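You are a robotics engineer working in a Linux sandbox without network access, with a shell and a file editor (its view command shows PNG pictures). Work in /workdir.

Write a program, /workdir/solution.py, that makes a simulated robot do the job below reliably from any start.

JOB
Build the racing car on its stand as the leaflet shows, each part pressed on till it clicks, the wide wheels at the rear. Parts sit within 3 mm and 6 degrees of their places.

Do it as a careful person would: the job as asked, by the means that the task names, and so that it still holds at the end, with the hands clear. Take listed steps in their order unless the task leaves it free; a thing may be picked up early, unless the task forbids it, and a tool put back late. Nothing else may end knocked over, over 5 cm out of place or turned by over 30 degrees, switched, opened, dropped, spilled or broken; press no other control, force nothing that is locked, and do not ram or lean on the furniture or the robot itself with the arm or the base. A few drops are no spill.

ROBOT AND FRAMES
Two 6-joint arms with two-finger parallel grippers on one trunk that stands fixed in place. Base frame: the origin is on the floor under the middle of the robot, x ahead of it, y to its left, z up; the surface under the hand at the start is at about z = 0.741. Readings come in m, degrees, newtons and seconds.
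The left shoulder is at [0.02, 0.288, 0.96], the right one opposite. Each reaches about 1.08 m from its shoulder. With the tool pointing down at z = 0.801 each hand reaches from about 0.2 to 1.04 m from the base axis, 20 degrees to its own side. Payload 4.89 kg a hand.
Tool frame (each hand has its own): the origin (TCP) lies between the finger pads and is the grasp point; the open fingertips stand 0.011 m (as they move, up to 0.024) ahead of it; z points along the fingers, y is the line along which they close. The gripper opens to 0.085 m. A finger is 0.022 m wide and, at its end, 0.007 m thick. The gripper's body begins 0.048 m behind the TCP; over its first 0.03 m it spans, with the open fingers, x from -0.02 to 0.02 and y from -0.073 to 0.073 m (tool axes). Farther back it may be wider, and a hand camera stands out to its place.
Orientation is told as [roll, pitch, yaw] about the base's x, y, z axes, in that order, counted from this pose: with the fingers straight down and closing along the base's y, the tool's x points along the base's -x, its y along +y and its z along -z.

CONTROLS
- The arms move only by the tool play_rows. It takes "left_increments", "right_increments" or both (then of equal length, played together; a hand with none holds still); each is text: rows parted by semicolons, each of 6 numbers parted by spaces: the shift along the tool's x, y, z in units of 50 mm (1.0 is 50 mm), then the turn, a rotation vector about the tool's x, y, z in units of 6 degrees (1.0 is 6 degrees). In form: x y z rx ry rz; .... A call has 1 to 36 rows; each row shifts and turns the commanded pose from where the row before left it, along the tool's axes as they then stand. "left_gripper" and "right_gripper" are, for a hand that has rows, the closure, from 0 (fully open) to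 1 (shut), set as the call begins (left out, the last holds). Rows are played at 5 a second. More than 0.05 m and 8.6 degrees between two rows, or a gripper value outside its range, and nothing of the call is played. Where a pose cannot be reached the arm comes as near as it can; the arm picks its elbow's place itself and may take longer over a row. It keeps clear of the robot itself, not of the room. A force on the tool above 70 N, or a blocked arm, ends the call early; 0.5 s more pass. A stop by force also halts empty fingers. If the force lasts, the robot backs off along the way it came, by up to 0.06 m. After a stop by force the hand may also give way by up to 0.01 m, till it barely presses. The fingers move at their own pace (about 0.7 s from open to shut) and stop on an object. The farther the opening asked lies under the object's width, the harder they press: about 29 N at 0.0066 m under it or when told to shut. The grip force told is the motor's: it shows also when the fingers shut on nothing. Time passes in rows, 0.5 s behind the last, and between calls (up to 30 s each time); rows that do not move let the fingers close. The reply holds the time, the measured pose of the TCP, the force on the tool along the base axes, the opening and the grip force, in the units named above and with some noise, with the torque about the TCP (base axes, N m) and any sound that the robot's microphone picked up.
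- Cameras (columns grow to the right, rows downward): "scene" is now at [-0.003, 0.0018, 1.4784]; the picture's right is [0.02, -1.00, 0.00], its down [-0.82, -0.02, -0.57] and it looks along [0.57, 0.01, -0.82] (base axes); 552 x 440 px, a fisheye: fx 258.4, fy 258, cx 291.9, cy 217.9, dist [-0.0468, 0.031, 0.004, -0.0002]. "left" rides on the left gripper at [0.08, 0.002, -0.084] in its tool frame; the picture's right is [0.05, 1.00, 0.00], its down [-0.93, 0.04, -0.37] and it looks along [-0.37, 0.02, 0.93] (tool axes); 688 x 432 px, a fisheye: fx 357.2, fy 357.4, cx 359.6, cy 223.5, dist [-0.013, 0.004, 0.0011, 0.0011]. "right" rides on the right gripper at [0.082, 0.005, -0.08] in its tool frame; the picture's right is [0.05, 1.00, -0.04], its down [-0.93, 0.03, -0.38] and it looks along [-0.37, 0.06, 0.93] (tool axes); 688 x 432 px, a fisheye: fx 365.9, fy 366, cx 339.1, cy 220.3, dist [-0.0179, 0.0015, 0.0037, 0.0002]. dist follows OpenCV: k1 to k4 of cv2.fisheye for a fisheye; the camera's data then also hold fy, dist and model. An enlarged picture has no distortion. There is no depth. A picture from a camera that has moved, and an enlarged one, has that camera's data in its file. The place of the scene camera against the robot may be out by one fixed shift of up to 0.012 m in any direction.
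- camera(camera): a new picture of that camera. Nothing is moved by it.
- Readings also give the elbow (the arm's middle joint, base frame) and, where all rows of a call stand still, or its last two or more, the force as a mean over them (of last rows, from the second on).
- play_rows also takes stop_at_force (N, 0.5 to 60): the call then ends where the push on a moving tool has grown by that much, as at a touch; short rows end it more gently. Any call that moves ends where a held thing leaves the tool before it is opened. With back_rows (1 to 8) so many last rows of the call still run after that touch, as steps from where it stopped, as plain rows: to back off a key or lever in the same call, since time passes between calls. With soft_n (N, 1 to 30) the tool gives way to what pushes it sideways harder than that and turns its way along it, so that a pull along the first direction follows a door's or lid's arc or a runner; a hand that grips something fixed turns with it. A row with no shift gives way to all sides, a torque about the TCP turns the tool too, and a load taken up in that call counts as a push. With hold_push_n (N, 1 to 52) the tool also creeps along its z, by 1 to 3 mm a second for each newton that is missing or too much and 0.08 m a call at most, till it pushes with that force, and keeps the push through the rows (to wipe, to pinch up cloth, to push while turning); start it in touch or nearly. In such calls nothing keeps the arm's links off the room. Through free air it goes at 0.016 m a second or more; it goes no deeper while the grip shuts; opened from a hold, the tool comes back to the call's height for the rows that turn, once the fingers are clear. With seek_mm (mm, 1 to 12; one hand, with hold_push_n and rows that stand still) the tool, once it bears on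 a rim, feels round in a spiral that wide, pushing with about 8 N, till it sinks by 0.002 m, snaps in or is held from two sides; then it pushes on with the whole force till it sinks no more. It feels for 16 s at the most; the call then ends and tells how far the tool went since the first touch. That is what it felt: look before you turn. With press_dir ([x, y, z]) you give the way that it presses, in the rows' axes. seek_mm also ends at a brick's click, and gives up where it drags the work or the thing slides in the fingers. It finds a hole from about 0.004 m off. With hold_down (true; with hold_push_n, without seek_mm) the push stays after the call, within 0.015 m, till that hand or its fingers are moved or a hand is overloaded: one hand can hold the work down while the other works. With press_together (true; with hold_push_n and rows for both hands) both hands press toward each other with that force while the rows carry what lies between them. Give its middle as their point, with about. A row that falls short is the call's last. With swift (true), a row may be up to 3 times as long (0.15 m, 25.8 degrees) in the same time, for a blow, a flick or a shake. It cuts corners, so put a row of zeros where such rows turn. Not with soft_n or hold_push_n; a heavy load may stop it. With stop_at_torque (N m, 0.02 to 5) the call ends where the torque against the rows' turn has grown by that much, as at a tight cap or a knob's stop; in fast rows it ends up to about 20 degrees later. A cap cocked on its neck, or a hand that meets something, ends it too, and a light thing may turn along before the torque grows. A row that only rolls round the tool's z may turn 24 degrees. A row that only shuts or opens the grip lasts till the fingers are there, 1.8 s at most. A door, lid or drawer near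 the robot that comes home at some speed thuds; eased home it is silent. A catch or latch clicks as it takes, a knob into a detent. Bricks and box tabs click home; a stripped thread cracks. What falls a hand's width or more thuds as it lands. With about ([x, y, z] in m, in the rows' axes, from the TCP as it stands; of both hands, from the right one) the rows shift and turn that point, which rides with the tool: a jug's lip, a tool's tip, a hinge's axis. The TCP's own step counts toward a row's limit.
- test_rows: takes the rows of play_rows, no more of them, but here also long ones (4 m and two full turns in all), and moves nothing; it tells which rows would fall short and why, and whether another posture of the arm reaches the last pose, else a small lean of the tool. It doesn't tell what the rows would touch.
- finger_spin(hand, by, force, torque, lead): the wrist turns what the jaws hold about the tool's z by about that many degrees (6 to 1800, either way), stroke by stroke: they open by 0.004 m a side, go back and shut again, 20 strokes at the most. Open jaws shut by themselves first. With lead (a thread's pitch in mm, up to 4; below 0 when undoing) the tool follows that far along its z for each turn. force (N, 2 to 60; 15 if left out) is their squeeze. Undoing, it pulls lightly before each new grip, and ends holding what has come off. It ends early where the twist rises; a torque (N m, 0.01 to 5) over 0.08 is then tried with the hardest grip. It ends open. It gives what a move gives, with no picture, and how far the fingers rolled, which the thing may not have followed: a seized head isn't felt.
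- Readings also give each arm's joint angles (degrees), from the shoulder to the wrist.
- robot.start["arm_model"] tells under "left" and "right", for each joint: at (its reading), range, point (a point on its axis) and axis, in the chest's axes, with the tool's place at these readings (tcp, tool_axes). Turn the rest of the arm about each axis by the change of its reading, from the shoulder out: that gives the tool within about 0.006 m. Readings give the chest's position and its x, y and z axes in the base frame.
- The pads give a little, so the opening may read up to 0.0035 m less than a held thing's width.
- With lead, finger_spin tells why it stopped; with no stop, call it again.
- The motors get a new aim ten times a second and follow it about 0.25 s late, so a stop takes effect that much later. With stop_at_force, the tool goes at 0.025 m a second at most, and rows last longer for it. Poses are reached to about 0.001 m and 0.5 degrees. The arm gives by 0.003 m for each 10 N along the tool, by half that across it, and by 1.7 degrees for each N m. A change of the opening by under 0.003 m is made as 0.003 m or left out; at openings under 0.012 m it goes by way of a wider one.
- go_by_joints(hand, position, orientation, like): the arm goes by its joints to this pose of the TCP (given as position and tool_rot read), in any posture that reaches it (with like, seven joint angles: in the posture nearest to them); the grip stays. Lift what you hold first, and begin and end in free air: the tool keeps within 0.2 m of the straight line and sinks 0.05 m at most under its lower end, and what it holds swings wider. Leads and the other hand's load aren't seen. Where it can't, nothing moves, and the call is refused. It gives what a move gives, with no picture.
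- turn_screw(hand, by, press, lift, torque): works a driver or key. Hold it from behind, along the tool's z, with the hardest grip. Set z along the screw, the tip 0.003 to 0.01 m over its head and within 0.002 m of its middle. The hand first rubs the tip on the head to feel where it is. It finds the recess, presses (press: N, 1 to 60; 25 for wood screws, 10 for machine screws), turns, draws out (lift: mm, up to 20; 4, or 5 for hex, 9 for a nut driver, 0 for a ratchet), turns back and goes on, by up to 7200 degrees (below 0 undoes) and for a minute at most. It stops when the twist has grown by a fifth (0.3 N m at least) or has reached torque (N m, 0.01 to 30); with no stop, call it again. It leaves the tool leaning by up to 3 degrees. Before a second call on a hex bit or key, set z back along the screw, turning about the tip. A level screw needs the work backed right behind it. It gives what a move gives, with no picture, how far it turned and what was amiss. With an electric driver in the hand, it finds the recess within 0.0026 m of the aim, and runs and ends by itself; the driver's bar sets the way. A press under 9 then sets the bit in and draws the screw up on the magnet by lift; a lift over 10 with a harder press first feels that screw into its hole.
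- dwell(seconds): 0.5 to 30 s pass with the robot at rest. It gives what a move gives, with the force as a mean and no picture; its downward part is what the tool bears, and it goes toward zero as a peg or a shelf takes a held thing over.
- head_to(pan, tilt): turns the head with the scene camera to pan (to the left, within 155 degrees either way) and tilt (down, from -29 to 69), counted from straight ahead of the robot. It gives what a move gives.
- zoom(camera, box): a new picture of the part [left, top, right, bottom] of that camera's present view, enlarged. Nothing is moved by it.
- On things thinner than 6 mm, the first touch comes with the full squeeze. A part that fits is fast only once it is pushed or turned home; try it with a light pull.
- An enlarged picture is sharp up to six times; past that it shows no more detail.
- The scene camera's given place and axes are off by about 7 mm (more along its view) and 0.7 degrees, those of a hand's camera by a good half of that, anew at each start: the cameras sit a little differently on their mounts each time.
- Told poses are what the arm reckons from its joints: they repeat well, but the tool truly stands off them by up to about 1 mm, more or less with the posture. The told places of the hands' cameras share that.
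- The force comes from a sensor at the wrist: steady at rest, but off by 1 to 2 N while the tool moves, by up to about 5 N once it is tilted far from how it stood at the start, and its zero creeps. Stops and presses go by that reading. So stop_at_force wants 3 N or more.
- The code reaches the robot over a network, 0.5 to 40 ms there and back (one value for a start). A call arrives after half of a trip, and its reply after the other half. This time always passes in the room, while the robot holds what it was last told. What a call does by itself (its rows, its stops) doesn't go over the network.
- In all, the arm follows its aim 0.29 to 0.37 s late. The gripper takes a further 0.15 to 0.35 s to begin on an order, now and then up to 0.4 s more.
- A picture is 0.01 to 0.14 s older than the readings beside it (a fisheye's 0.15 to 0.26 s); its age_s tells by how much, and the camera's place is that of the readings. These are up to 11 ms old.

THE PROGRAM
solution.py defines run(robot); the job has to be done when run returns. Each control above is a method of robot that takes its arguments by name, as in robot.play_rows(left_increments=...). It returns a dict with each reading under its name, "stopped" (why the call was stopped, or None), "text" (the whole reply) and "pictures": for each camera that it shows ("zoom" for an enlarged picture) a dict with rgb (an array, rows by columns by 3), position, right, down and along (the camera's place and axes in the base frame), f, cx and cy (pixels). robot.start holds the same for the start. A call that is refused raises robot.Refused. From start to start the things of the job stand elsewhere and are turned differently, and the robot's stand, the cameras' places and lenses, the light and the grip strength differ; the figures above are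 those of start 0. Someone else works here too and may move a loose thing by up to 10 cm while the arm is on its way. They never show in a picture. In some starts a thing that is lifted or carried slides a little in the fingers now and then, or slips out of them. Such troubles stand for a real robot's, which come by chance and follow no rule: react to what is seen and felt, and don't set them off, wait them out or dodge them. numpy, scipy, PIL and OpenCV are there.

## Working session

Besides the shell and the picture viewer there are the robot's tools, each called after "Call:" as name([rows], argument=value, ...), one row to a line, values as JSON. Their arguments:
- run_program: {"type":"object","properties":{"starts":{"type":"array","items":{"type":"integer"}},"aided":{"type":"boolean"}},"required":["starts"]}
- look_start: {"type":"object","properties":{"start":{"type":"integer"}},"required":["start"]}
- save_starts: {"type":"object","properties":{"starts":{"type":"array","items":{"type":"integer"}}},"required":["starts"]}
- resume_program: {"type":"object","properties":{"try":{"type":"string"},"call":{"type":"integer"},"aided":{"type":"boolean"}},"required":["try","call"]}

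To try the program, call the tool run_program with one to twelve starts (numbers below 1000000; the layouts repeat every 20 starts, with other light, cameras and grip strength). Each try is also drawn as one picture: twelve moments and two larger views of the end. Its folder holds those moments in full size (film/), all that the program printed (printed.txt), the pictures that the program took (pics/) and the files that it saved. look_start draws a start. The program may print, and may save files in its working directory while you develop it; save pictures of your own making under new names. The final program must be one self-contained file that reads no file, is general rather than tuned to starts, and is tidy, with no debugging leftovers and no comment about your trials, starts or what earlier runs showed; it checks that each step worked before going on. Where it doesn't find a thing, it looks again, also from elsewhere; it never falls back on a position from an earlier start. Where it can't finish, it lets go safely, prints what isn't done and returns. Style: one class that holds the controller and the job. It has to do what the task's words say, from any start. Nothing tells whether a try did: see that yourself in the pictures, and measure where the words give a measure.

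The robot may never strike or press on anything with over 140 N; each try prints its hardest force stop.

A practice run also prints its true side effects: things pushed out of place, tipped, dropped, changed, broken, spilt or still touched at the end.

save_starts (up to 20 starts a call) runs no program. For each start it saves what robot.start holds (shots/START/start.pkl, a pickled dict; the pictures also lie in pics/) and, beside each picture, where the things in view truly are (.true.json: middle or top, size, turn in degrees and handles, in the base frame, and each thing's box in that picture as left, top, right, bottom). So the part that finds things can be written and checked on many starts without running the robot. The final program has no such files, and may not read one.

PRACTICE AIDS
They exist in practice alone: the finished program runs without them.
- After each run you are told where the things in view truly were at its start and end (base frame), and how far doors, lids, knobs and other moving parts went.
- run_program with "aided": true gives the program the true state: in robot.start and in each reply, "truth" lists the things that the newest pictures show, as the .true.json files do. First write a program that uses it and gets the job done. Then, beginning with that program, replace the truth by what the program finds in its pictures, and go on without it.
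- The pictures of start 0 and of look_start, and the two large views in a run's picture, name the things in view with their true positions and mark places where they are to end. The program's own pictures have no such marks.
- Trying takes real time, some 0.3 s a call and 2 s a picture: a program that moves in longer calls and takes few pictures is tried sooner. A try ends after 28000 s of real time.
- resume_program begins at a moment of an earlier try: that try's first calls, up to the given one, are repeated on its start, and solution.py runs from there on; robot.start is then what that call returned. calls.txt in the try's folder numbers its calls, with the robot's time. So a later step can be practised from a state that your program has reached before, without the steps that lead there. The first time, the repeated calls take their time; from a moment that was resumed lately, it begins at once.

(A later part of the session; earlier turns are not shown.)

View /workdir/pics/m.png

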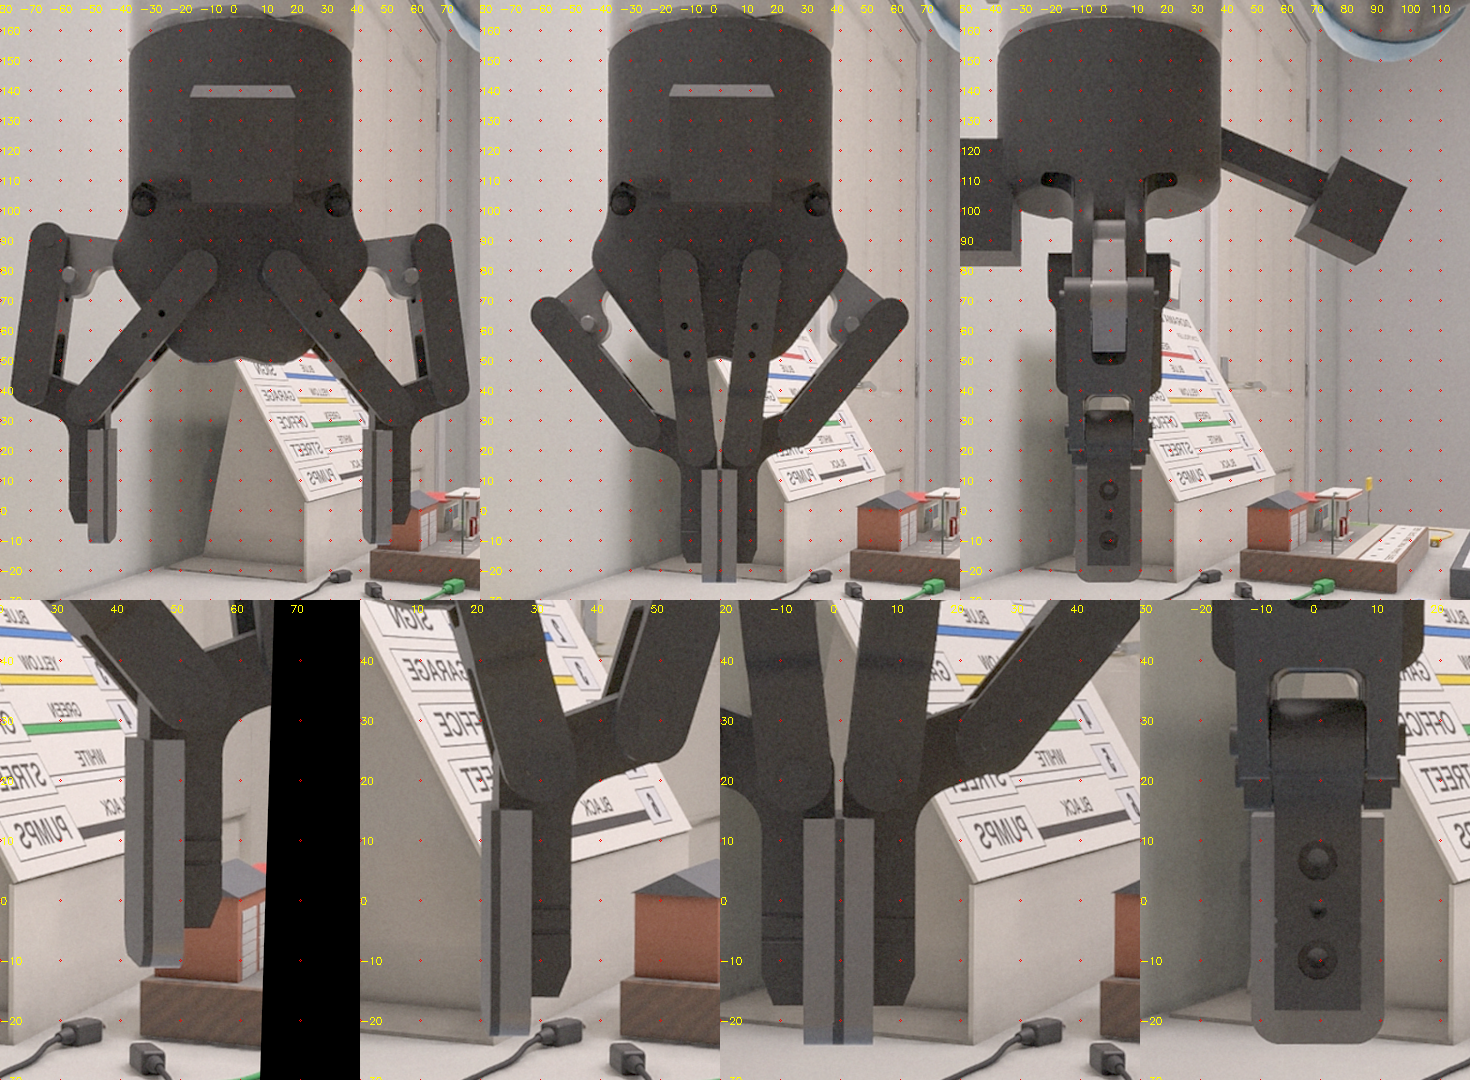

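```bash
mkdir -p /workdir/src; cd /workdir/src; cat > a_geom.py <<'E'
"""Builds the racing car kit on its stand.

Lengths are in millimetres, angles in radians, and poses are 4 x 4 matrices.
Every thing is known as a set of convex solids. Their edges are matched to the
pictures to find its pose, and their surfaces keep the hands clear of it.
"""
from functools import lru_cache
from itertools import product
from types import SimpleNamespace as Record

import cv2
import numpy as np
from numpy.lib.stride_tricks import sliding_window_view
from numpy.linalg import inv, norm
from scipy.spatial import ConvexHull
from scipy.spatial.transform import Rotation

X, Y, Z = np.eye(3)
DEG = np.pi / 180


# ---------------------------------------------------------------- poses

def unit(v):
    v = np.asarray(v, float)
    return v / np.maximum(norm(v, axis=-1, keepdims=True), 1e-12)


def frame(place=(0, 0, 0), axes=np.eye(3)):
    pose = np.eye(4)
    pose[:3, :3], pose[:3, 3] = axes, place
    return pose


def turn(vector):
    return frame(axes=cv2.Rodrigues(np.asarray(vector, float))[0])


def turn_of(pose):
    return Rotation.from_matrix(pose[:3, :3]).as_rotvec()


def carry(pose, points):
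    return points @ pose[:3, :3].T + pose[:3, 3]


def nudge(step):
    """The pose for six numbers: a shift and a rotation vector."""
    return frame(step[:3]) @ turn(step[3:6])


def step_of(pose):
    return np.r_[pose[:3, 3], turn_of(pose)]


def heading(angle):
    return np.array([np.cos(angle), np.sin(angle), 0.0])


def across(axis):
    """Two unit vectors square to the axis and to each other."""
    first = unit(np.cross(Y if abs(axis[1]) < 0.9 * norm(axis) else Z, axis))
    return first, np.cross(unit(axis), first)


# ---------------------------------------------------------------- shapes

def solid(paint, points, rounding=0.0, seen=1.0):
    """The hull of the points, grown by the rounding; seen weighs its edges."""
    return Record(paint=paint, points=np.array(points, float), rounding=rounding, seen=seen)


def box(paint, xs, ys, zs, rounding=0.0, seen=1.0):
    spans = [(-s, s) if np.isscalar(s) else sorted(s) for s in (xs, ys, zs)]
    corners = product(*[(low + rounding, high - rounding) for low, high in spans])
    return solid(paint, list(corners), rounding, seen)


def mirrored(paint, points, rounding=0.0, seen=1.0):
    return solid(paint, [(x, s * y, z) for x, y, z in points for s in (-1, 1)], rounding, seen)


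def ring(centre, axis, radius, count):
    u, v = across(np.asarray(axis, float))
    angles = np.arange(count)[:, None] * 2 * np.pi / count
    return np.asarray(centre) + radius * (np.cos(angles) * u + np.sin(angles) * v)


def lathed(paint, foot, axis, profile, count=12, seen=1.0):
    rings = [ring(foot + height * axis, axis, radius, count) for radius, height in profile]
    return solid(paint, np.vstack(rings), 0.0, seen)


def rods(paint, path, radius, seen=1.0):
    path = np.array(path, float)
    return [solid(paint, np.vstack([ring(p, b - a, 0.01, 3) for p in (a, b)]), radius, seen)
            for a, b in zip(path, path[1:])]


def facets(piece):
    """A solid's bounding planes, and its edges as ends and face normals."""
    hull = ConvexHull(piece.points)
    edges, bevels = [], []
    for i, neighbours in enumerate(hull.neighbors):
        for k, j in enumerate(neighbours):
            first, second = hull.equations[i, :3], hull.equations[j, :3]
            if i < j and first @ second < 0.99999:
                a, b = piece.points[np.delete(hull.simplices[i], k)]
                edges.append((a, b, first, second))
                if piece.rounding > 0.6:
                    bevels.append(np.r_[unit(first + second), -unit(first + second) @ a])
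    planes = np.unique(np.round(np.vstack([hull.equations] + bevels), 5) + 0.0, axis=0)
    return planes - [0, 0, 0, piece.rounding], edges


def skin(piece, spacing):
    """Evenly spread points on a solid's faces, each with its normal."""
    hull = ConvexHull(piece.points)
    corners = piece.points[hull.simplices]
    sides = corners[:, 1:] - corners[:, :1]
    areas = np.cumsum(norm(np.cross(sides[:, 0], sides[:, 1]), axis=1)) / 2
    order = np.arange(int(areas[-1] / spacing ** 2)) + 0.5
    face = np.searchsorted(areas, order * spacing ** 2)
    share = order[:, None] * [0.7548777, 0.5698403] % 1
    share = np.where(share.sum(1, keepdims=True) > 1, 1 - share, share)
    normals = hull.equations[face, :3]
    points = corners[face, 0] + np.einsum('nk,nkd->nd', share, sides[face])
    return np.hstack([points + piece.rounding * normals, normals])


def shape(pieces, scale=1.0, spacing=1.5):
    """Samples a set of solids for matching, sight lines and clearances."""
    pieces = [solid(p.paint, p.points * scale, p.rounding * scale, p.seen) for p in pieces]
    planes, lines, faces = [], [], []
    for index, piece in enumerate(pieces):
        bounds, edges = facets(piece)
        planes.append(bounds)
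        for a, b, first, second in edges:
            length = norm(b - a)
            if length > 0.45:
                count = max(1, round(length / spacing))
                crease = -0.4 < first @ second < 0.82
                sharp = crease * (1.0 if piece.rounding < 0.6 else 0.15)
                row = np.r_[unit(b - a), first, second, piece.rounding, sharp,
                            piece.seen * length / count, index]
                points = a + (np.arange(count)[:, None] + 0.5) / count * (b - a)
                lines.append(np.hstack([points, np.tile(row, (count, 1))]))
        points = skin(piece, 1.4 * spacing)
        faces.append(np.c_[points, np.full(len(points), index)])
    lines, faces = np.vstack(lines), np.vstack(faces)

    def exposed(points, owner):
        buried = np.zeros(len(points), bool)
        for index, bounds in enumerate(planes):
            buried |= (owner != index) & ((points @ bounds[:, :3].T + bounds[:, 3]).max(1) < 0)
        return ~buried

    outward = unit(lines[:, 6:9] + lines[:, 9:12])
    rim = lines[:, :3] + lines[:, 12:13] * outward
    keep = exposed(rim + 0.05 * outward, lines[:, 15])
    lines, rim = lines[keep], rim[keep]
    faces = faces[exposed(faces[:, :3] + 0.05 * faces[:, 3:6], faces[:, 6])]
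    centres = np.array([(p.points.min(0) + p.points.max(0)) / 2 for p in pieces])
    cloud = np.vstack([rim, faces[:, :3]])
    middle = (cloud.min(0) + cloud.max(0)) / 2
    return Record(
        planes=planes, centres=centres, middle=middle, radius=norm(cloud - middle, axis=1).max(),
        reaches=np.array([norm(p.points - c, axis=1).max() + p.rounding
                          for p, c in zip(pieces, centres)]),
        at=lines[:, :3], tangent=lines[:, 3:6], first=lines[:, 6:9], second=lines[:, 9:12],
        rounding=lines[:, 12], sharp=lines[:, 13], weight=lines[:, 14],
        owner=lines[:, 15].astype(int), rim=rim, cloud=cloud,
        spots=faces[:, :3], normals=faces[:, 3:6], spot_owner=faces[:, 6].astype(int),
        paints=np.array([p.paint for p in pieces]))


def hidden(model, points, eyes, owner=None):
    """Which sight lines from the points to the eyes the model cuts, in its own frame."""
    rays = eyes - points
    ways = unit(rays)
    ahead = ways @ model.centres.T - np.sum(ways * points, 1)[:, None]
    apart = (np.sum(points ** 2, 1)[:, None] - 2 * points @ model.centres.T
             + np.sum(model.centres ** 2, 1) - np.maximum(ahead, 0) ** 2)
    near = apart < model.reaches ** 2
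    if owner is not None:
        near[np.arange(len(points)), owner] = False
    cut = np.zeros(len(points), bool)
    for index in np.flatnonzero(near.any(0)):
        rows = np.flatnonzero(near[:, index] & ~cut)
        planes = model.planes[index]
        height = planes[:, :3] @ points[rows].T + planes[:, 3:] + 0.03
        slope = planes[:, :3] @ rays[rows].T + 1e-9
        when = -height / slope
        enters = np.where(slope < 0, when, 0).max(0, initial=0)
        cut[rows] = enters < np.where(slope > 0, when, 1).min(0, initial=1)
    return cut


def contour(model, eye):
    """Edge samples that face the eye: their numbers, places and weights."""
    rays = eye - model.at
    first = np.einsum('nd,nd->n', rays, model.first) > 0
    second = np.einsum('nd,nd->n', rays, model.second) > 0
    outline = first != second
    weight = model.weight * np.where(outline, 1.0, 0.5 * first * model.sharp)
    rows = np.flatnonzero(weight > 0)
    side = unit(np.cross(model.tangent[rows], rays[rows]))
    side *= np.sign(np.sum(side * (model.first[rows] + model.second[rows]), 1))[:, None]
    points = np.where(outline[rows, None], model.at[rows] + model.rounding[rows, None] * side,
                      model.rim[rows])
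    return rows, points, weight[rows]


E
cd ../dev; cat > pm.py <<'E'
# parametric models for measuring
import sys; sys.path.insert(0,'/workdir/src')
from a_geom import *
def peg(p,x,y,z,paint='grey'): return lathed(paint,np.array([x,y,z]),Z,[(p('pr',2.3),0),(p('pr',2.3),p('ph',5.5)),(p('pt',1.3),p('pH',7))])
def chassis(p):
    d=p('deck',35); t=p('under',30)
    out=[(p('x0',-144.5),p('y0',16)),(p('x1',-131),p('y1',20)),(p('x2',-97),p('y2',24)),(p('x3',-60),p('y3',26.5)),(p('x4',99),p('y4',27)),(p('x5',144.5),p('y5',17))]
    S=[mirrored('grey',[(x,y,z) for x,y in out for z in (t,d)])]
    S+=[box('brown',(p('sx0',-105),p('sx1',125)),p('sy',27),(p('sz0',1),p('sz1',14)),p('sr',1.5))]
    S+=[box('grey',(p('tx0',-99),p('tx1',-67)),p('ty',12),(d-2,p('tz',46)),p('tr',2))]
    for s in(-1,1):
        S+=[box('green',(p('wx0',-47),p('wx1',36)),(s*p('wy0',24),s*p('wy1',27.5)),(p('wz0',33),p('wz1',58)),0.5)]
        for n,x in(('f',-82),('r',105)):
            x=p('hx'+n,x); h=p('hw',8); hz=p('hz',40)
            S+=[box('black',(x-h,x+h),(s*p('hy0',39),s*p('hy1',54)),(hz-p('hh',8),hz+p('hh',8)),0.4)]
            S+=[lathed('black',np.array([x,s*p('hy1',54),p('holez',40)]),s*Y,[(p('ringr',3.2),-0.1),(p('ringr',3.2),0.1)],16)]
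        for n,x,y in(('rad',-113,7),('nose',-54,14),('dash',-39,11),('hoop',43.5,13)):
            S+=[peg(p,p('x'+n,x),s*p('y'+n,y),d)]
    for n,x in(('s0',0),('s1',24),('e0',62),('e1',90),('g0',111),('g1',133)): S+=[peg(p,p('x'+n,x),0,d)]
    return S
def radiator(p):
    S=[box('copper',p('x',6),p('y',13),(0,p('z0',8.5)),0.3),box('copper',p('x1',6),p('y1',13),(p('z0b',8.5),p('z1',15)),p('r',1.2))]
    S+=[box('black',(5.9,p('x',6)+0.05),(i*p('gs',2.2)-p('gw',.3),i*p('gs',2.2)+p('gw',.3)),(p('g0',2),p('g1',13)),seen=0.2) for i in range(-5,6)]
    return S
def seat(p):
    r=p('r',2)
    return [box('tan',p('x',21),p('y',20),(0,p('z0',8)),0.3),box('tan',(p('cx0',-21),p('cx1',20)),p('cy',20),(p('cz0',7),p('cz1',13)),p('cr',2)),
      mirrored('tan',[(p('b0',11),p('by',18),10),(p('b1',19),p('by',18),10),(p('b2',17),p('by2',17),p('bz',42)),(p('b3',21),p('by2',17),p('bz',42))],r)]
def dashboard(p):
    S=[box('black',p('x',6),p('y',21),(0,p('z0',8)),0.3),mirrored('black',[(x,y,z) for x in(p('px0',-5),p('px1',3)) for y,z in((p('py0',19),8),(p('py1',19),p('pz1',23)),(p('py2',11),p('pz2',31)))],p('r',1))]
    c=np.array([p('wx',14),0,p('wz',21)]); R=ring(c,X,p('wR',10.5),16)
    S+=rods('red',np.vstack([R,R[:1]]),p('wr',1.4))
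    for y,z,r in((0,p('d0z',26),p('d0r',3.7)),(p('d1y',11),p('d1z',25),p('d1r',2.8)),(-p('d1y',11),p('d1z',25),p('d1r',2.8))):
        S+=[lathed('grey',np.array([p('px1',3)+p('r',1),y,z]),X,[(r,-.1),(r,.2)],16)]
    return S
def hoop(p):
    S=[box('steel',p('x',6.5),p('y',22),(0,p('z0',8)),0.3),box('steel',p('px',5),p('py',17),(6,p('pz',44)),p('r',1))]
    h=[(0,p('t0',18),8),(0,p('t1',18),p('t1z',45)),(0,p('t2',9),p('t2z',60))]
    return S+rods('steel',h+[(0,0,p('t3z',62))]+[(x,-y,z) for x,y,z in h[::-1]],p('tr',2.3))
def engine(p):
    top=p('top',28)
    S=[box('grey',p('x',23),p('y',14),(0,p('z0',8)),0.3),mirrored('grey',[(s*(p('vx',23)-.5),y-.5,z) for s in(-1,1) for y,z in((p('vy0',14),p('vz0',8.5)),(p('vy1',22),p('vz1',22)),(p('vy2',22),top-.5))],0.5)]
    for s in(-1,1):
        S+=[box('red',p('cx',21),(s*p('cy0',13),s*p('cy1',21.5)),(p('cz0',28),p('cz1',33)),p('cr',1.5)),peg(p,s*p('pegx',11),0,top)]
        for i in range(4):
            x=p('ex',0)+(i-1.5)*p('es',10); S+=rods('grey',[(x,s*p('ey0',21),p('ez0',20)),(x+p('edx',0),s*p('ey1',21.5),p('ez1',14))],p('er',1.5),0.3)
    return S
def intake(p):
    S=[box('gold',p('x',20),p('y',11.5),(0,p('z0',8)),0.3),box('gold',p('x1',20),p('y1',11.5),(p('z0',8),p('z1',14)),0.3)]
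    for i in range(4):
        for s in(-1,1):
            c=np.array([(i-1.5)*p('sx',10),s*p('sy',6),0])
            S+=[lathed('gold',c,Z,[(p('r0',2.5),13),(p('r0',2.5),p('h0',19))],seen=0.3),lathed('gold',c,Z,[(p('r0',2.5),p('h0',19)),(p('r1',4),p('h1',24)-.3),(p('r1',4),p('h1',24))],16)]
    return S
def gearbox(p):
    top=p('top',20)
    return [box('slate',p('x',21),p('y',14),(0,p('z0',8)),0.3),box('slate',p('x1',21),p('y1',14),(p('z0b',8),top),p('r',2)),box('slate',(p('bx0',-21),p('bx1',-10)),p('by',13.5),(p('bz0',19),p('bz1',28)),p('br',3)),peg(p,p('p0',0),0,top,'slate'),peg(p,p('p1',14),0,top,'slate')]
def wing(p):
    S=[box('black',p('x',12),p('y',9),(0,p('z0',8)),0.3),mirrored('black',[(p('q0',-7),p('qy',3),7),(p('q1',7),p('qy',3),7),(p('q2',-5),p('qy',3),39),(p('q3',9),p('qy',3),41)],p('qr',1))]
    S+=[mirrored('yellow',[(p('w0',-13),44,p('w0a',38)),(p('w0',-13),44,p('w0b',41)),(p('w1',17),44,p('w1a',42)),(p('w1',17),44,p('w1b',45))],p('wr',1))]
    for s in(-1,1): S+=[solid('green',[(x,s*y,z) for y in(p('ey0',44.5),p('ey1',46)) for x,z in((p('e0',-15),p('e0a',35)),(p('e0',-15),p('e0b',43)),(p('e1',20),p('e1a',36)),(p('e1',20),p('e1b',48)),(p('e2',8),p('e2b',48)))])]
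    return S
def nose(p):
    pts=[]; st=[]
    for i,(x,w,h) in enumerate(((-90,16,16),(-75,20,20),(-40,25,26),(6,27,28))):
        x=x if i==3 else p('x%d'%i,x); w=p('w%d'%i,w); h=p('h%d'%i,h); e=p('e',7)/10
        a=np.linspace(0,np.pi/2,9); pts+=[(x,w*max(np.cos(t),0)**e,h*np.sin(t)**e) for t in a]
        k=p('stripe',3.5)/10; zz=h*(1-k**(2/e))**(e/2)
        st+=[(x,k*w,zz+.1),(x,k*w,zz-.5),(x,0,h+.1),(x,k*w/2,h+.05)]
    return [mirrored('green',pts),mirrored('yellow',st)]
def wheel(p,R,W,paint,hub):
    R=p('R',R); W=p('W',W); c=p('c',3); d=p('d',3)
    return [lathed('black',np.zeros(3),Z,[(R-d,-W),(R,c-W),(R,W-c),(R-d,W)],32),lathed(paint,np.zeros(3),Z,[(p('hub',hub),-W-p('hi',.2)),(p('hub',hub),-W+1)],24),lathed(paint,np.zeros(3),Z,[(p('hub2',hub),W-1),(p('hub2',hub),W+p('ho',.3))],24),
       lathed('steel',np.zeros(3),Z,[(p('ar',2.2),-W),(p('ar',2.2),-W-p('al',9.5)),(p('at',1.2),-W-p('aL',11))])]
def front(p): return wheel(p,24.8,8.5,'steel',14)
def rear(p): return wheel(p,27.8,12,'gold',15)
E
cat > fitshape.py <<'E'
from pm import *
import pm,pickle,glob,os,json
from scipy.spatial import cKDTree
S0=0.268/0.289
def load(f,hand):
    p,_=pickle.load(open(f,'rb'))
    U,_,V=np.linalg.svd(np.array([p['right'],p['down'],p['along']]).T)
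    im=np.sqrt(p['rgb'].astype(np.float32)+8)*16
    return Record(told=frame(p['position']*1000,U@V),f=p['f'],c=np.array([p['cx'],p['cy']]),rgb=p['rgb'],im=im,hand=hand,name=f,off=np.zeros(6),blur={})
def proj(v,P): return v.c+v.f*P[:,:2]/P[:,2:]
def measure(v,C,T,m,reach):
    M=inv(C)@T; eye=inv(M)[:3,3]
    rows,P,w=contour(m,eye); k=~hidden(m,P,eye,m.owner[rows]); Q=carry(M,P); u=proj(v,Q)
    k&=(u>4).all(1)&(u<v.rgb.shape[0]-5).all(1)
    rows,P,w,Q,u=rows[k],P[k],w[k],Q[k],u[k]
    if len(u)<5: return None
    t=unit(proj(v,Q+m.tangent[rows]@M[:3,:3].T*.1)-u); n=np.c_[-t[:,1],t[:,0]]
    px=v.f/Q[:,2].mean(); st=max(0.7,reach*px/8); sg=round(max(0.9,st*0.8),1)
    if sg not in v.blur: v.blur={sg:cv2.GaussianBlur(v.im,(0,0),sg)}
    s=np.arange(-14,15)*st
    g=(u[:,None]+s[None,:,None]*n[:,None]).astype(np.float32)
    pr=sum(cv2.remap(v.blur[sg],g+(a*t[:,None]).astype(np.float32),None,cv2.INTER_LINEAR,borderMode=cv2.BORDER_REPLICATE) for a in np.array([-.5,0,.5])*px)/3
    G=norm(pr[:,2:]-pr[:,:-2],axis=2)/st*max(sg,1.3); s=s[2:-2]
    a,b,c=G[:,:-2],G[:,1:-1],G[:,2:]
    sc=((b>=a)&(b>c))*b/(b+12)*np.exp(-.5*(s/max(reach*px,2))**2)
    j=sc.argmax(1); i=np.arange(len(j)); a,b,c=a[i,j],b[i,j],c[i,j]
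    d=(s[j]+st*np.clip(.5*(a-c)/(a-2*b+c-1e-9),-1,1))*Q[:,2]/v.f
    w=w*(sc[i,j]>0)*b**2/(b**2+8**2)/(1+(d/max(.12,reach*.4))**2)
    N=np.c_[n,-(n*Q[:,:2]).sum(1)/Q[:,2]]
    return Record(rows=rows,P=P,Q=Q,N=N,No=N@M[:3,:3],d=d,w=w,u=u)
class Par:
    def __init__(s,v=None): s.v=dict(v or {}); s.init={}
    def __call__(s,n,x): s.init.setdefault(n,x); return s.v.setdefault(n,x)
def up(yaw): return turn(Z*yaw*DEG)
R4='/workdir/runs/004_start0/'
OBJ={'chassis':([.76,-.008,.78],up(-110.5),'right',sorted(glob.glob('/workdir/runs/006_start0/ch*.pkl'))),
'radiator':([.755,.157,.758],up(-70+180)@turn(-Y*90*DEG)@np.eye(4),'left',[R4+'radiatorc_%d.pkl'%i for i in(0,1,2,4,5)]),
'seat':([.838,.307,.773],up(-155),'left',[R4+'seatt_%d.pkl'%i for i in(0,1,2,4,5)]),
'dashboard':([.566,.197,.751],up(-129+180)@turn(-Y*90*DEG),'left',[R4+'dashboardb_%d.pkl'%i for i in(0,1,2,4,5)]),
'hoop':([.704,.258,.783],up(52),'left',[R4+'hoops_%d.pkl'%i for i in(0,1,2,4,5)]),
'nose':([.918,.237,.766],up(-92),'left',[R4+'cowlg_%d.pkl'%i for i in(0,1,2,4,5)]),
'front':([.642,.179,.776],up(96-90)@turn(Y*90*DEG),'left',[R4+'wheelf_%d.pkl'%i for i in(0,1,2,4,5)]),
'engine':([.846,-.246,.769],up(172),'right',[R4+'enginer_%d.pkl'%i for i in(0,1,2,4)]),
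'intake':([.725,-.272,.764],up(-121),'right',[R4+'blockg_%d.pkl'%i for i in(0,1,2,4)]),
'gearbox':([.804,-.383,.766],up(155),'right',[R4+'gearboxg_%d.pkl'%i for i in(0,1,2,4)]),
'wing':([.732,-.374,.768],up(-42)@turn(-Y*85*DEG),'right',[R4+'wingy_%d.pkl'%i for i in(0,1,2,4)]),
'rear':([.629,-.139,.778],up(97-90)@turn(Y*90*DEG),'right',[R4+'wheelr_%d.pkl'%i for i in(0,1,2,3,4)])}
OBJ['radiator']=(OBJ['radiator'][0],up(-70)@turn(-Y*90*DEG))+OBJ['radiator'][2:]
def state():
    if os.path.exists('state.pkl'): return pickle.load(open('state.pkl','rb'))
    return dict(D={'left':np.eye(4),'right':np.eye(4)},T={},par={},off={})
def setup(st,n):
    c,R,h,fs=OBJ[n]; p=Par(st['par'].get(n)); m=shape(getattr(pm,n)(p),S0,1.0)
    if n not in st['T']: st['T'][n]=frame(np.array(c)*1000)@R@frame(-m.middle)
    V=[load(f,h) for f in fs]
    for v in V: v.off=st['off'].setdefault(v.name,np.zeros(6))
    return p,m,V
def cam(st,v): return v.told@st['D'][v.hand]@nudge(v.off)
def calib(st,names,h,reaches):
    O={n:setup(st,n) for n in names}
    for reach in reaches:
        K=6+6*len(names); H=np.diag([1/25]*3+[1e4]*3+([.1]*3+[100]*3)*len(names)); g=np.zeros(K); e=[]
        for i,n in enumerate(names):
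            p,m,V=O[n]
            for v in V:
                v.off[:]=0; r=measure(v,cam(st,v),st['T'][n],m,reach)
                if r is None: continue
                J=np.zeros((len(r.d),K)); J[:,:6]=-np.c_[r.N,np.cross(r.Q,r.N)]; J[:,6+6*i:12+6*i]=np.c_[r.No,np.cross(r.P,r.No)]
                H+=J.T@(J*r.w[:,None]); g+=J.T@(r.w*r.d); e.append(np.median(abs(r.d)))
        if reach>2.5: H[6:,6:]+=np.diag(([1e3]*3+[1e7]*3)*len(names)); H[3:6,3:6]+=np.eye(3)*1e9
        x=np.linalg.solve(H,g); st['D'][h]=st['D'][h]@nudge(x[:6])
        for i,n in enumerate(names): st['T'][n]=st['T'][n]@nudge(x[6+6*i:12+6*i])
    print(h,np.round(step_of(st['D'][h])*[1,1,1,57,57,57],2),np.round(np.mean(e),3))
def fit(st,n,reaches):
    p,m,V=setup(st,n); fn=getattr(pm,n); keys=list(p.init)
    for reach in reaches:
        m=shape(fn(p),S0,1.0); key=lambda m:np.c_[m.at,abs(m.tangent)*3,(m.first+m.second)*3,m.owner*10]
        dP=[];dr=[]
        for k in keys:
            q=Par(p.v); q.v[k]+=.02; m2=shape(fn(q),S0,1.0); dist,j=cKDTree(key(m2)).query(key(m))
            d=m2.at[j]-m.at; d-=m2.tangent[j]*(d*m2.tangent[j]).sum(1)[:,None]; ok=norm(d,axis=1)<.12
            dP.append(d*ok[:,None]/.02); dr.append((m2.rounding[j]-m.rounding)*ok/.02)
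        dP=np.array(dP); dr=np.array(dr)
        for it in range(5):
            nk=len(keys); K=6+nk+6*len(V); H=np.diag([.1]*3+[100]*3+[.3]*nk+([10]*3+[3e6]*3)*len(V)); g=np.zeros(K); e=[]
            g[6:6+nk]=[.1*(p.init[k]-p.v[k]) for k in keys]
            if it<4: H[6:6+nk,6:6+nk]+=np.eye(nk)*1e9
            for i,v in enumerate(V):
                sl=slice(6+nk+6*i,12+nk+6*i); g[sl]-=np.array([10]*3+[3e6]*3)*v.off
                r=measure(v,cam(st,v),st['T'][n],m,reach)
                if r is None: continue
                J=np.zeros((len(r.d),K)); J[:,sl]=-np.c_[r.N,np.cross(r.Q,r.N)]; J[:,:6]=np.c_[r.No,np.cross(r.P,r.No)]
                J[:,6:6+nk]=np.einsum('knd,nd->nk',dP[:,r.rows],r.No)+dr[:,r.rows].T*(unit(r.P-m.at[r.rows])*r.No).sum(1)[:,None]
                H+=J.T@(J*r.w[:,None]); g+=J.T@(r.w*r.d); e.append(np.median(abs(r.d)))
            x=np.linalg.solve(H,g); st['T'][n]=st['T'][n]@nudge(x[:6])
            for i,v in enumerate(V): v.off+=x[6+nk+6*i:12+nk+6*i]
        for k,dx in zip(keys,x[6:]): p.v[k]+=np.clip(dx*1.3,-2,2)
    st['par'][n]=p.v
    print(n,'res %.3f'%np.mean(e),' '.join('%s=%.2f'%(k,p.v[k]) for k in keys),flush=True)
def draw(st,n,idx=None,size=400):
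    p,m,V=setup(st,n); out=[]
    for v in (V if idx is None else [V[i] for i in idx]):
        r=measure(v,cam(st,v),st['T'][n],m,.5); im=(255*(v.rgb[:,:,::-1]/255.)**.7).astype(np.uint8)
        lo,hi=r.u.min(0),r.u.max(0); k=size/((hi-lo).max()*1.12); A=np.c_[-np.eye(2)*k,size/2+k*(lo+hi)/2]
        im=cv2.warpAffine(im,A,(size,size),flags=cv2.INTER_LINEAR)
        for u,d in zip(r.u@A[:,:2].T+A[:,2],r.d): cv2.circle(im,tuple(np.round(u*16).astype(int)),12,(0,255,0) if abs(d)<.2 else (255,0,255),-1,cv2.LINE_AA,4)
        out.append(im)
    return out
def save(st): pickle.dump(st,open('state.pkl','wb'))
E
time python3 - <<'E'
from fitshape import *
st=state()
calib(st,['chassis','engine','intake','gearbox'],'right',[5,5,5,4,4,3,3,3,2,2,2,1.5,1.5,1,1,1])
calib(st,['radiator','seat','hoop','dashboard','front'],'left',[5,5,5,4,4,3,3,3,2,2,2,1.5,1.5,1,1,1])
save(st)
ims=[draw(st,n,[1] if n!='chassis' else [3])[0] for n in OBJ]
cv2.imwrite('../pics/m.png',np.vstack([np.hstack(ims[i:i+4]) for i in(0,4,8)]))
E
```

```text
right [-1.64 -0.24 -0.62  0.13  0.32  0.45] 0.359
left [-0.81 -4.91  4.58 -0.9   0.14 -0.17] 0.335
real	0m7.473s
user	0m10.589s
sys	0m0.726s
```

View /workdir/pics/m.png

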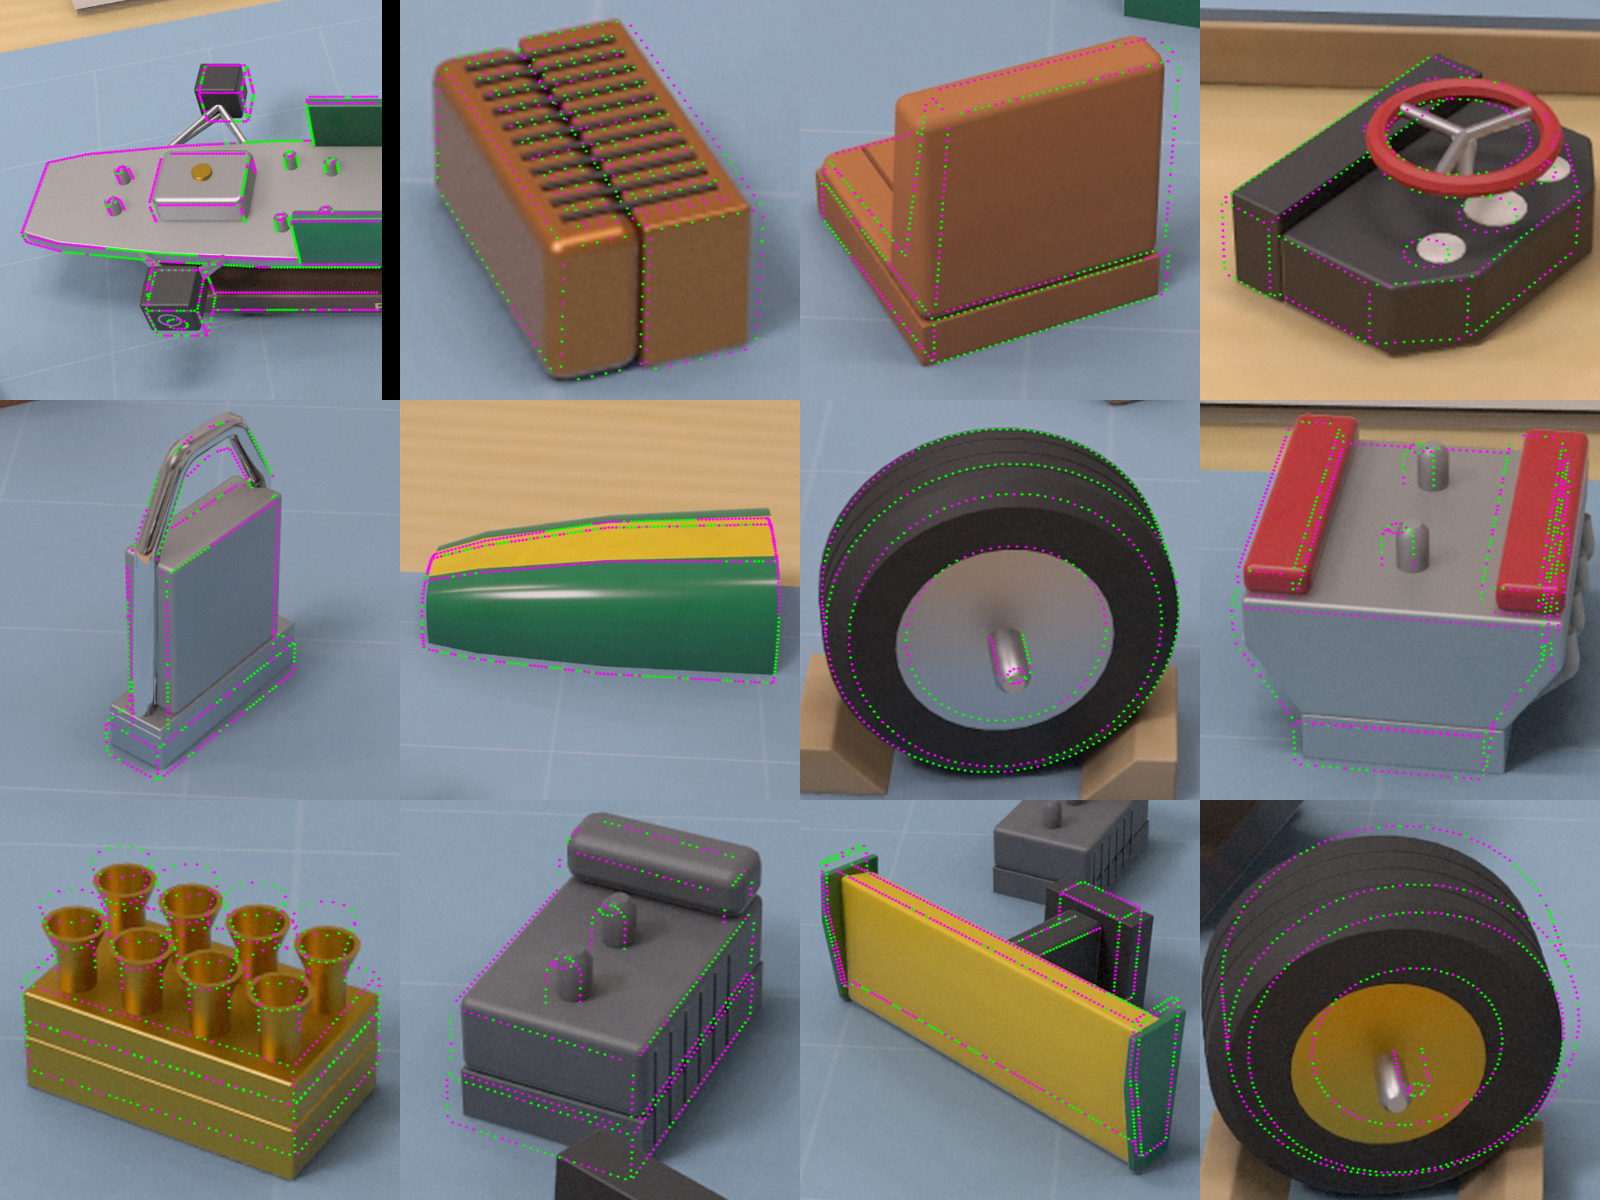

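```bash
cd /workdir/dev; sed -i 's/\[10\]\*3+\[3e6\]\*3/PRI/g; s/^S0=/PRI=[1]*3+[3e5]*3\nS0=/' fitshape.py; export OMP_NUM_THREADS=1 OPENBLAS_NUM_THREADS=1; time python3 - <<'E'
from fitshape import *
st=state()
for n in OBJ:
    fit(st,n,[2.5,2,2,1.5,1.5,1,1,1,.7,.7,.5,.5] if n!='chassis' else [2,1.5,1,1,.7,.5])
save(st)
ims=[draw(st,n,[2] if n!='chassis' else [3])[0] for n in OBJ]
cv2.imwrite('../pics/m.png',np.vstack([np.hstack(ims[i:i+4]) for i in(0,4,8)]))
E
```

```text
chassis res 0.101 deck=35.62 under=29.92 x0=-143.51 y0=15.75 x1=-130.08 y1=20.17 x2=-95.42 y2=24.58 x3=-56.74 y3=26.48 x4=98.83 y4=26.78 x5=143.51 y5=16.80 sx0=-107.27 sx1=124.80 sy=27.82 sz0=-0.61 sz1=13.99 sr=3.01 tx0=-97.77 tx1=-66.46 ty=11.93 tz=47.87 tr=2.38 wx0=-47.16 wx1=35.27 wy0=23.02 wy1=26.97 wz0=29.91 wz1=57.50 hxf=-84.01 hw=7.75 hz=41.79 hy0=39.02 hy1=53.60 hh=7.73 holez=41.06 ringr=3.37 hxr=105.02 xrad=-113.86 yrad=6.96 pr=2.39 ph=5.89 pt=2.11 pH=6.13 xnose=-54.17 ynose=13.94 xdash=-39.25 ydash=10.94 xhoop=43.35 yhoop=12.95 xs0=-0.44 xs1=23.44 xe0=62.27 xe1=90.12 xg0=111.03 xg1=132.95
radiator res 0.079 x=5.86 y=12.84 z0=8.11 x1=5.82 y1=12.68 z0b=7.63 z1=14.49 r=0.39 gs=1.99 gw=-0.02 g0=1.94 g1=13.05
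seat res 0.150 r=2.12 x=21.72 y=19.82 z0=8.11 cx0=-22.19 cx1=22.49 cy=20.39 cz0=7.57 cz1=10.75 cr=-0.10 b0=10.18 by=17.57 b1=19.91 b2=14.76 by2=17.78 bz=41.39 b3=19.61
dashboard res 0.072 x=6.97 y=20.85 z0=7.80 px0=-5.98 px1=3.08 py0=19.77 py1=19.74 pz1=25.26 py2=11.62 pz2=31.56 r=1.09 wx=13.00 wz=20.76 wR=11.05 wr=1.39 d0z=25.79 d0r=3.98 d1y=10.94 d1z=25.76 d1r=3.01
hoop res 0.102 x=6.16 y=21.46 z0=10.20 px=5.64 py=17.20 pz=43.37 r=0.25 t0=17.58 t1=16.87 t1z=45.27 t2=8.86 t2z=59.81 t3z=61.03 tr=1.72
nose res 0.107 x0=-89.51 w0=16.09 h0=15.92 e=5.95 stripe=3.82 x1=-75.17 w1=20.26 h1=20.21 x2=-39.56 w2=24.71 h2=25.05 w3=26.76 h3=27.93
front res 0.059 R=24.88 W=9.44 c=2.99 d=3.05 hub=15.19 hi=0.08 hub2=14.33 ho=-0.08 ar=2.46 al=8.99 at=1.46 aL=9.93
engine res 0.099 top=27.81 x=23.10 y=14.84 z0=8.63 vy0=14.94 vz0=8.12 vy1=20.64 vz1=18.61 vy2=22.51 vx=22.80 cx=21.94 cy0=13.14 cy1=22.73 cz0=27.96 cz1=31.94 cr=-0.17 pegx=10.86 pr=2.43 ph=5.47 pt=1.30 pH=6.85 ex=-0.86 es=9.99 ey0=21.51 ez0=20.00 edx=-0.30 ey1=21.10 ez1=14.04 er=1.31
intake res 0.075 x=19.84 y=11.48 z0=8.02 x1=19.78 y1=11.26 z1=15.06 sx=10.00 sy=5.99 r0=2.38 h0=17.68 r1=3.41 h1=24.13
gearbox res 0.051 top=20.09 x=20.66 y=13.91 z0=8.40 x1=20.74 y1=13.86 z0b=7.99 r=1.56 bx0=-20.79 bx1=-10.84 by=13.80 bz0=19.00 bz1=28.13 br=2.71 p0=-0.99 pr=2.37 ph=5.76 pt=1.27 pH=6.97 p1=12.85
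wing res 0.075 x=15.44 y=12.85 z0=7.99 q0=-9.44 qy=3.01 q1=4.82 q2=-8.85 q3=5.90 qr=0.96 w0=-12.28 w0a=35.55 w0b=40.99 w1=15.34 w1a=35.78 w1b=41.55 wr=2.11 ey0=45.55 ey1=45.52 e0=-15.39 e0a=32.24 e0b=42.83 e1=19.87 e1a=31.40 e1b=47.45 e2=8.11 e2b=47.61
rear res 0.050 R=27.96 W=12.97 c=2.97 d=3.03 hub=15.24 hi=-0.01 hub2=14.77 ho=-0.24 ar=1.27 al=9.50 at=1.48 aL=9.98
real	2m38.920s
user	2m35.027s
sys	0m1.920s
```

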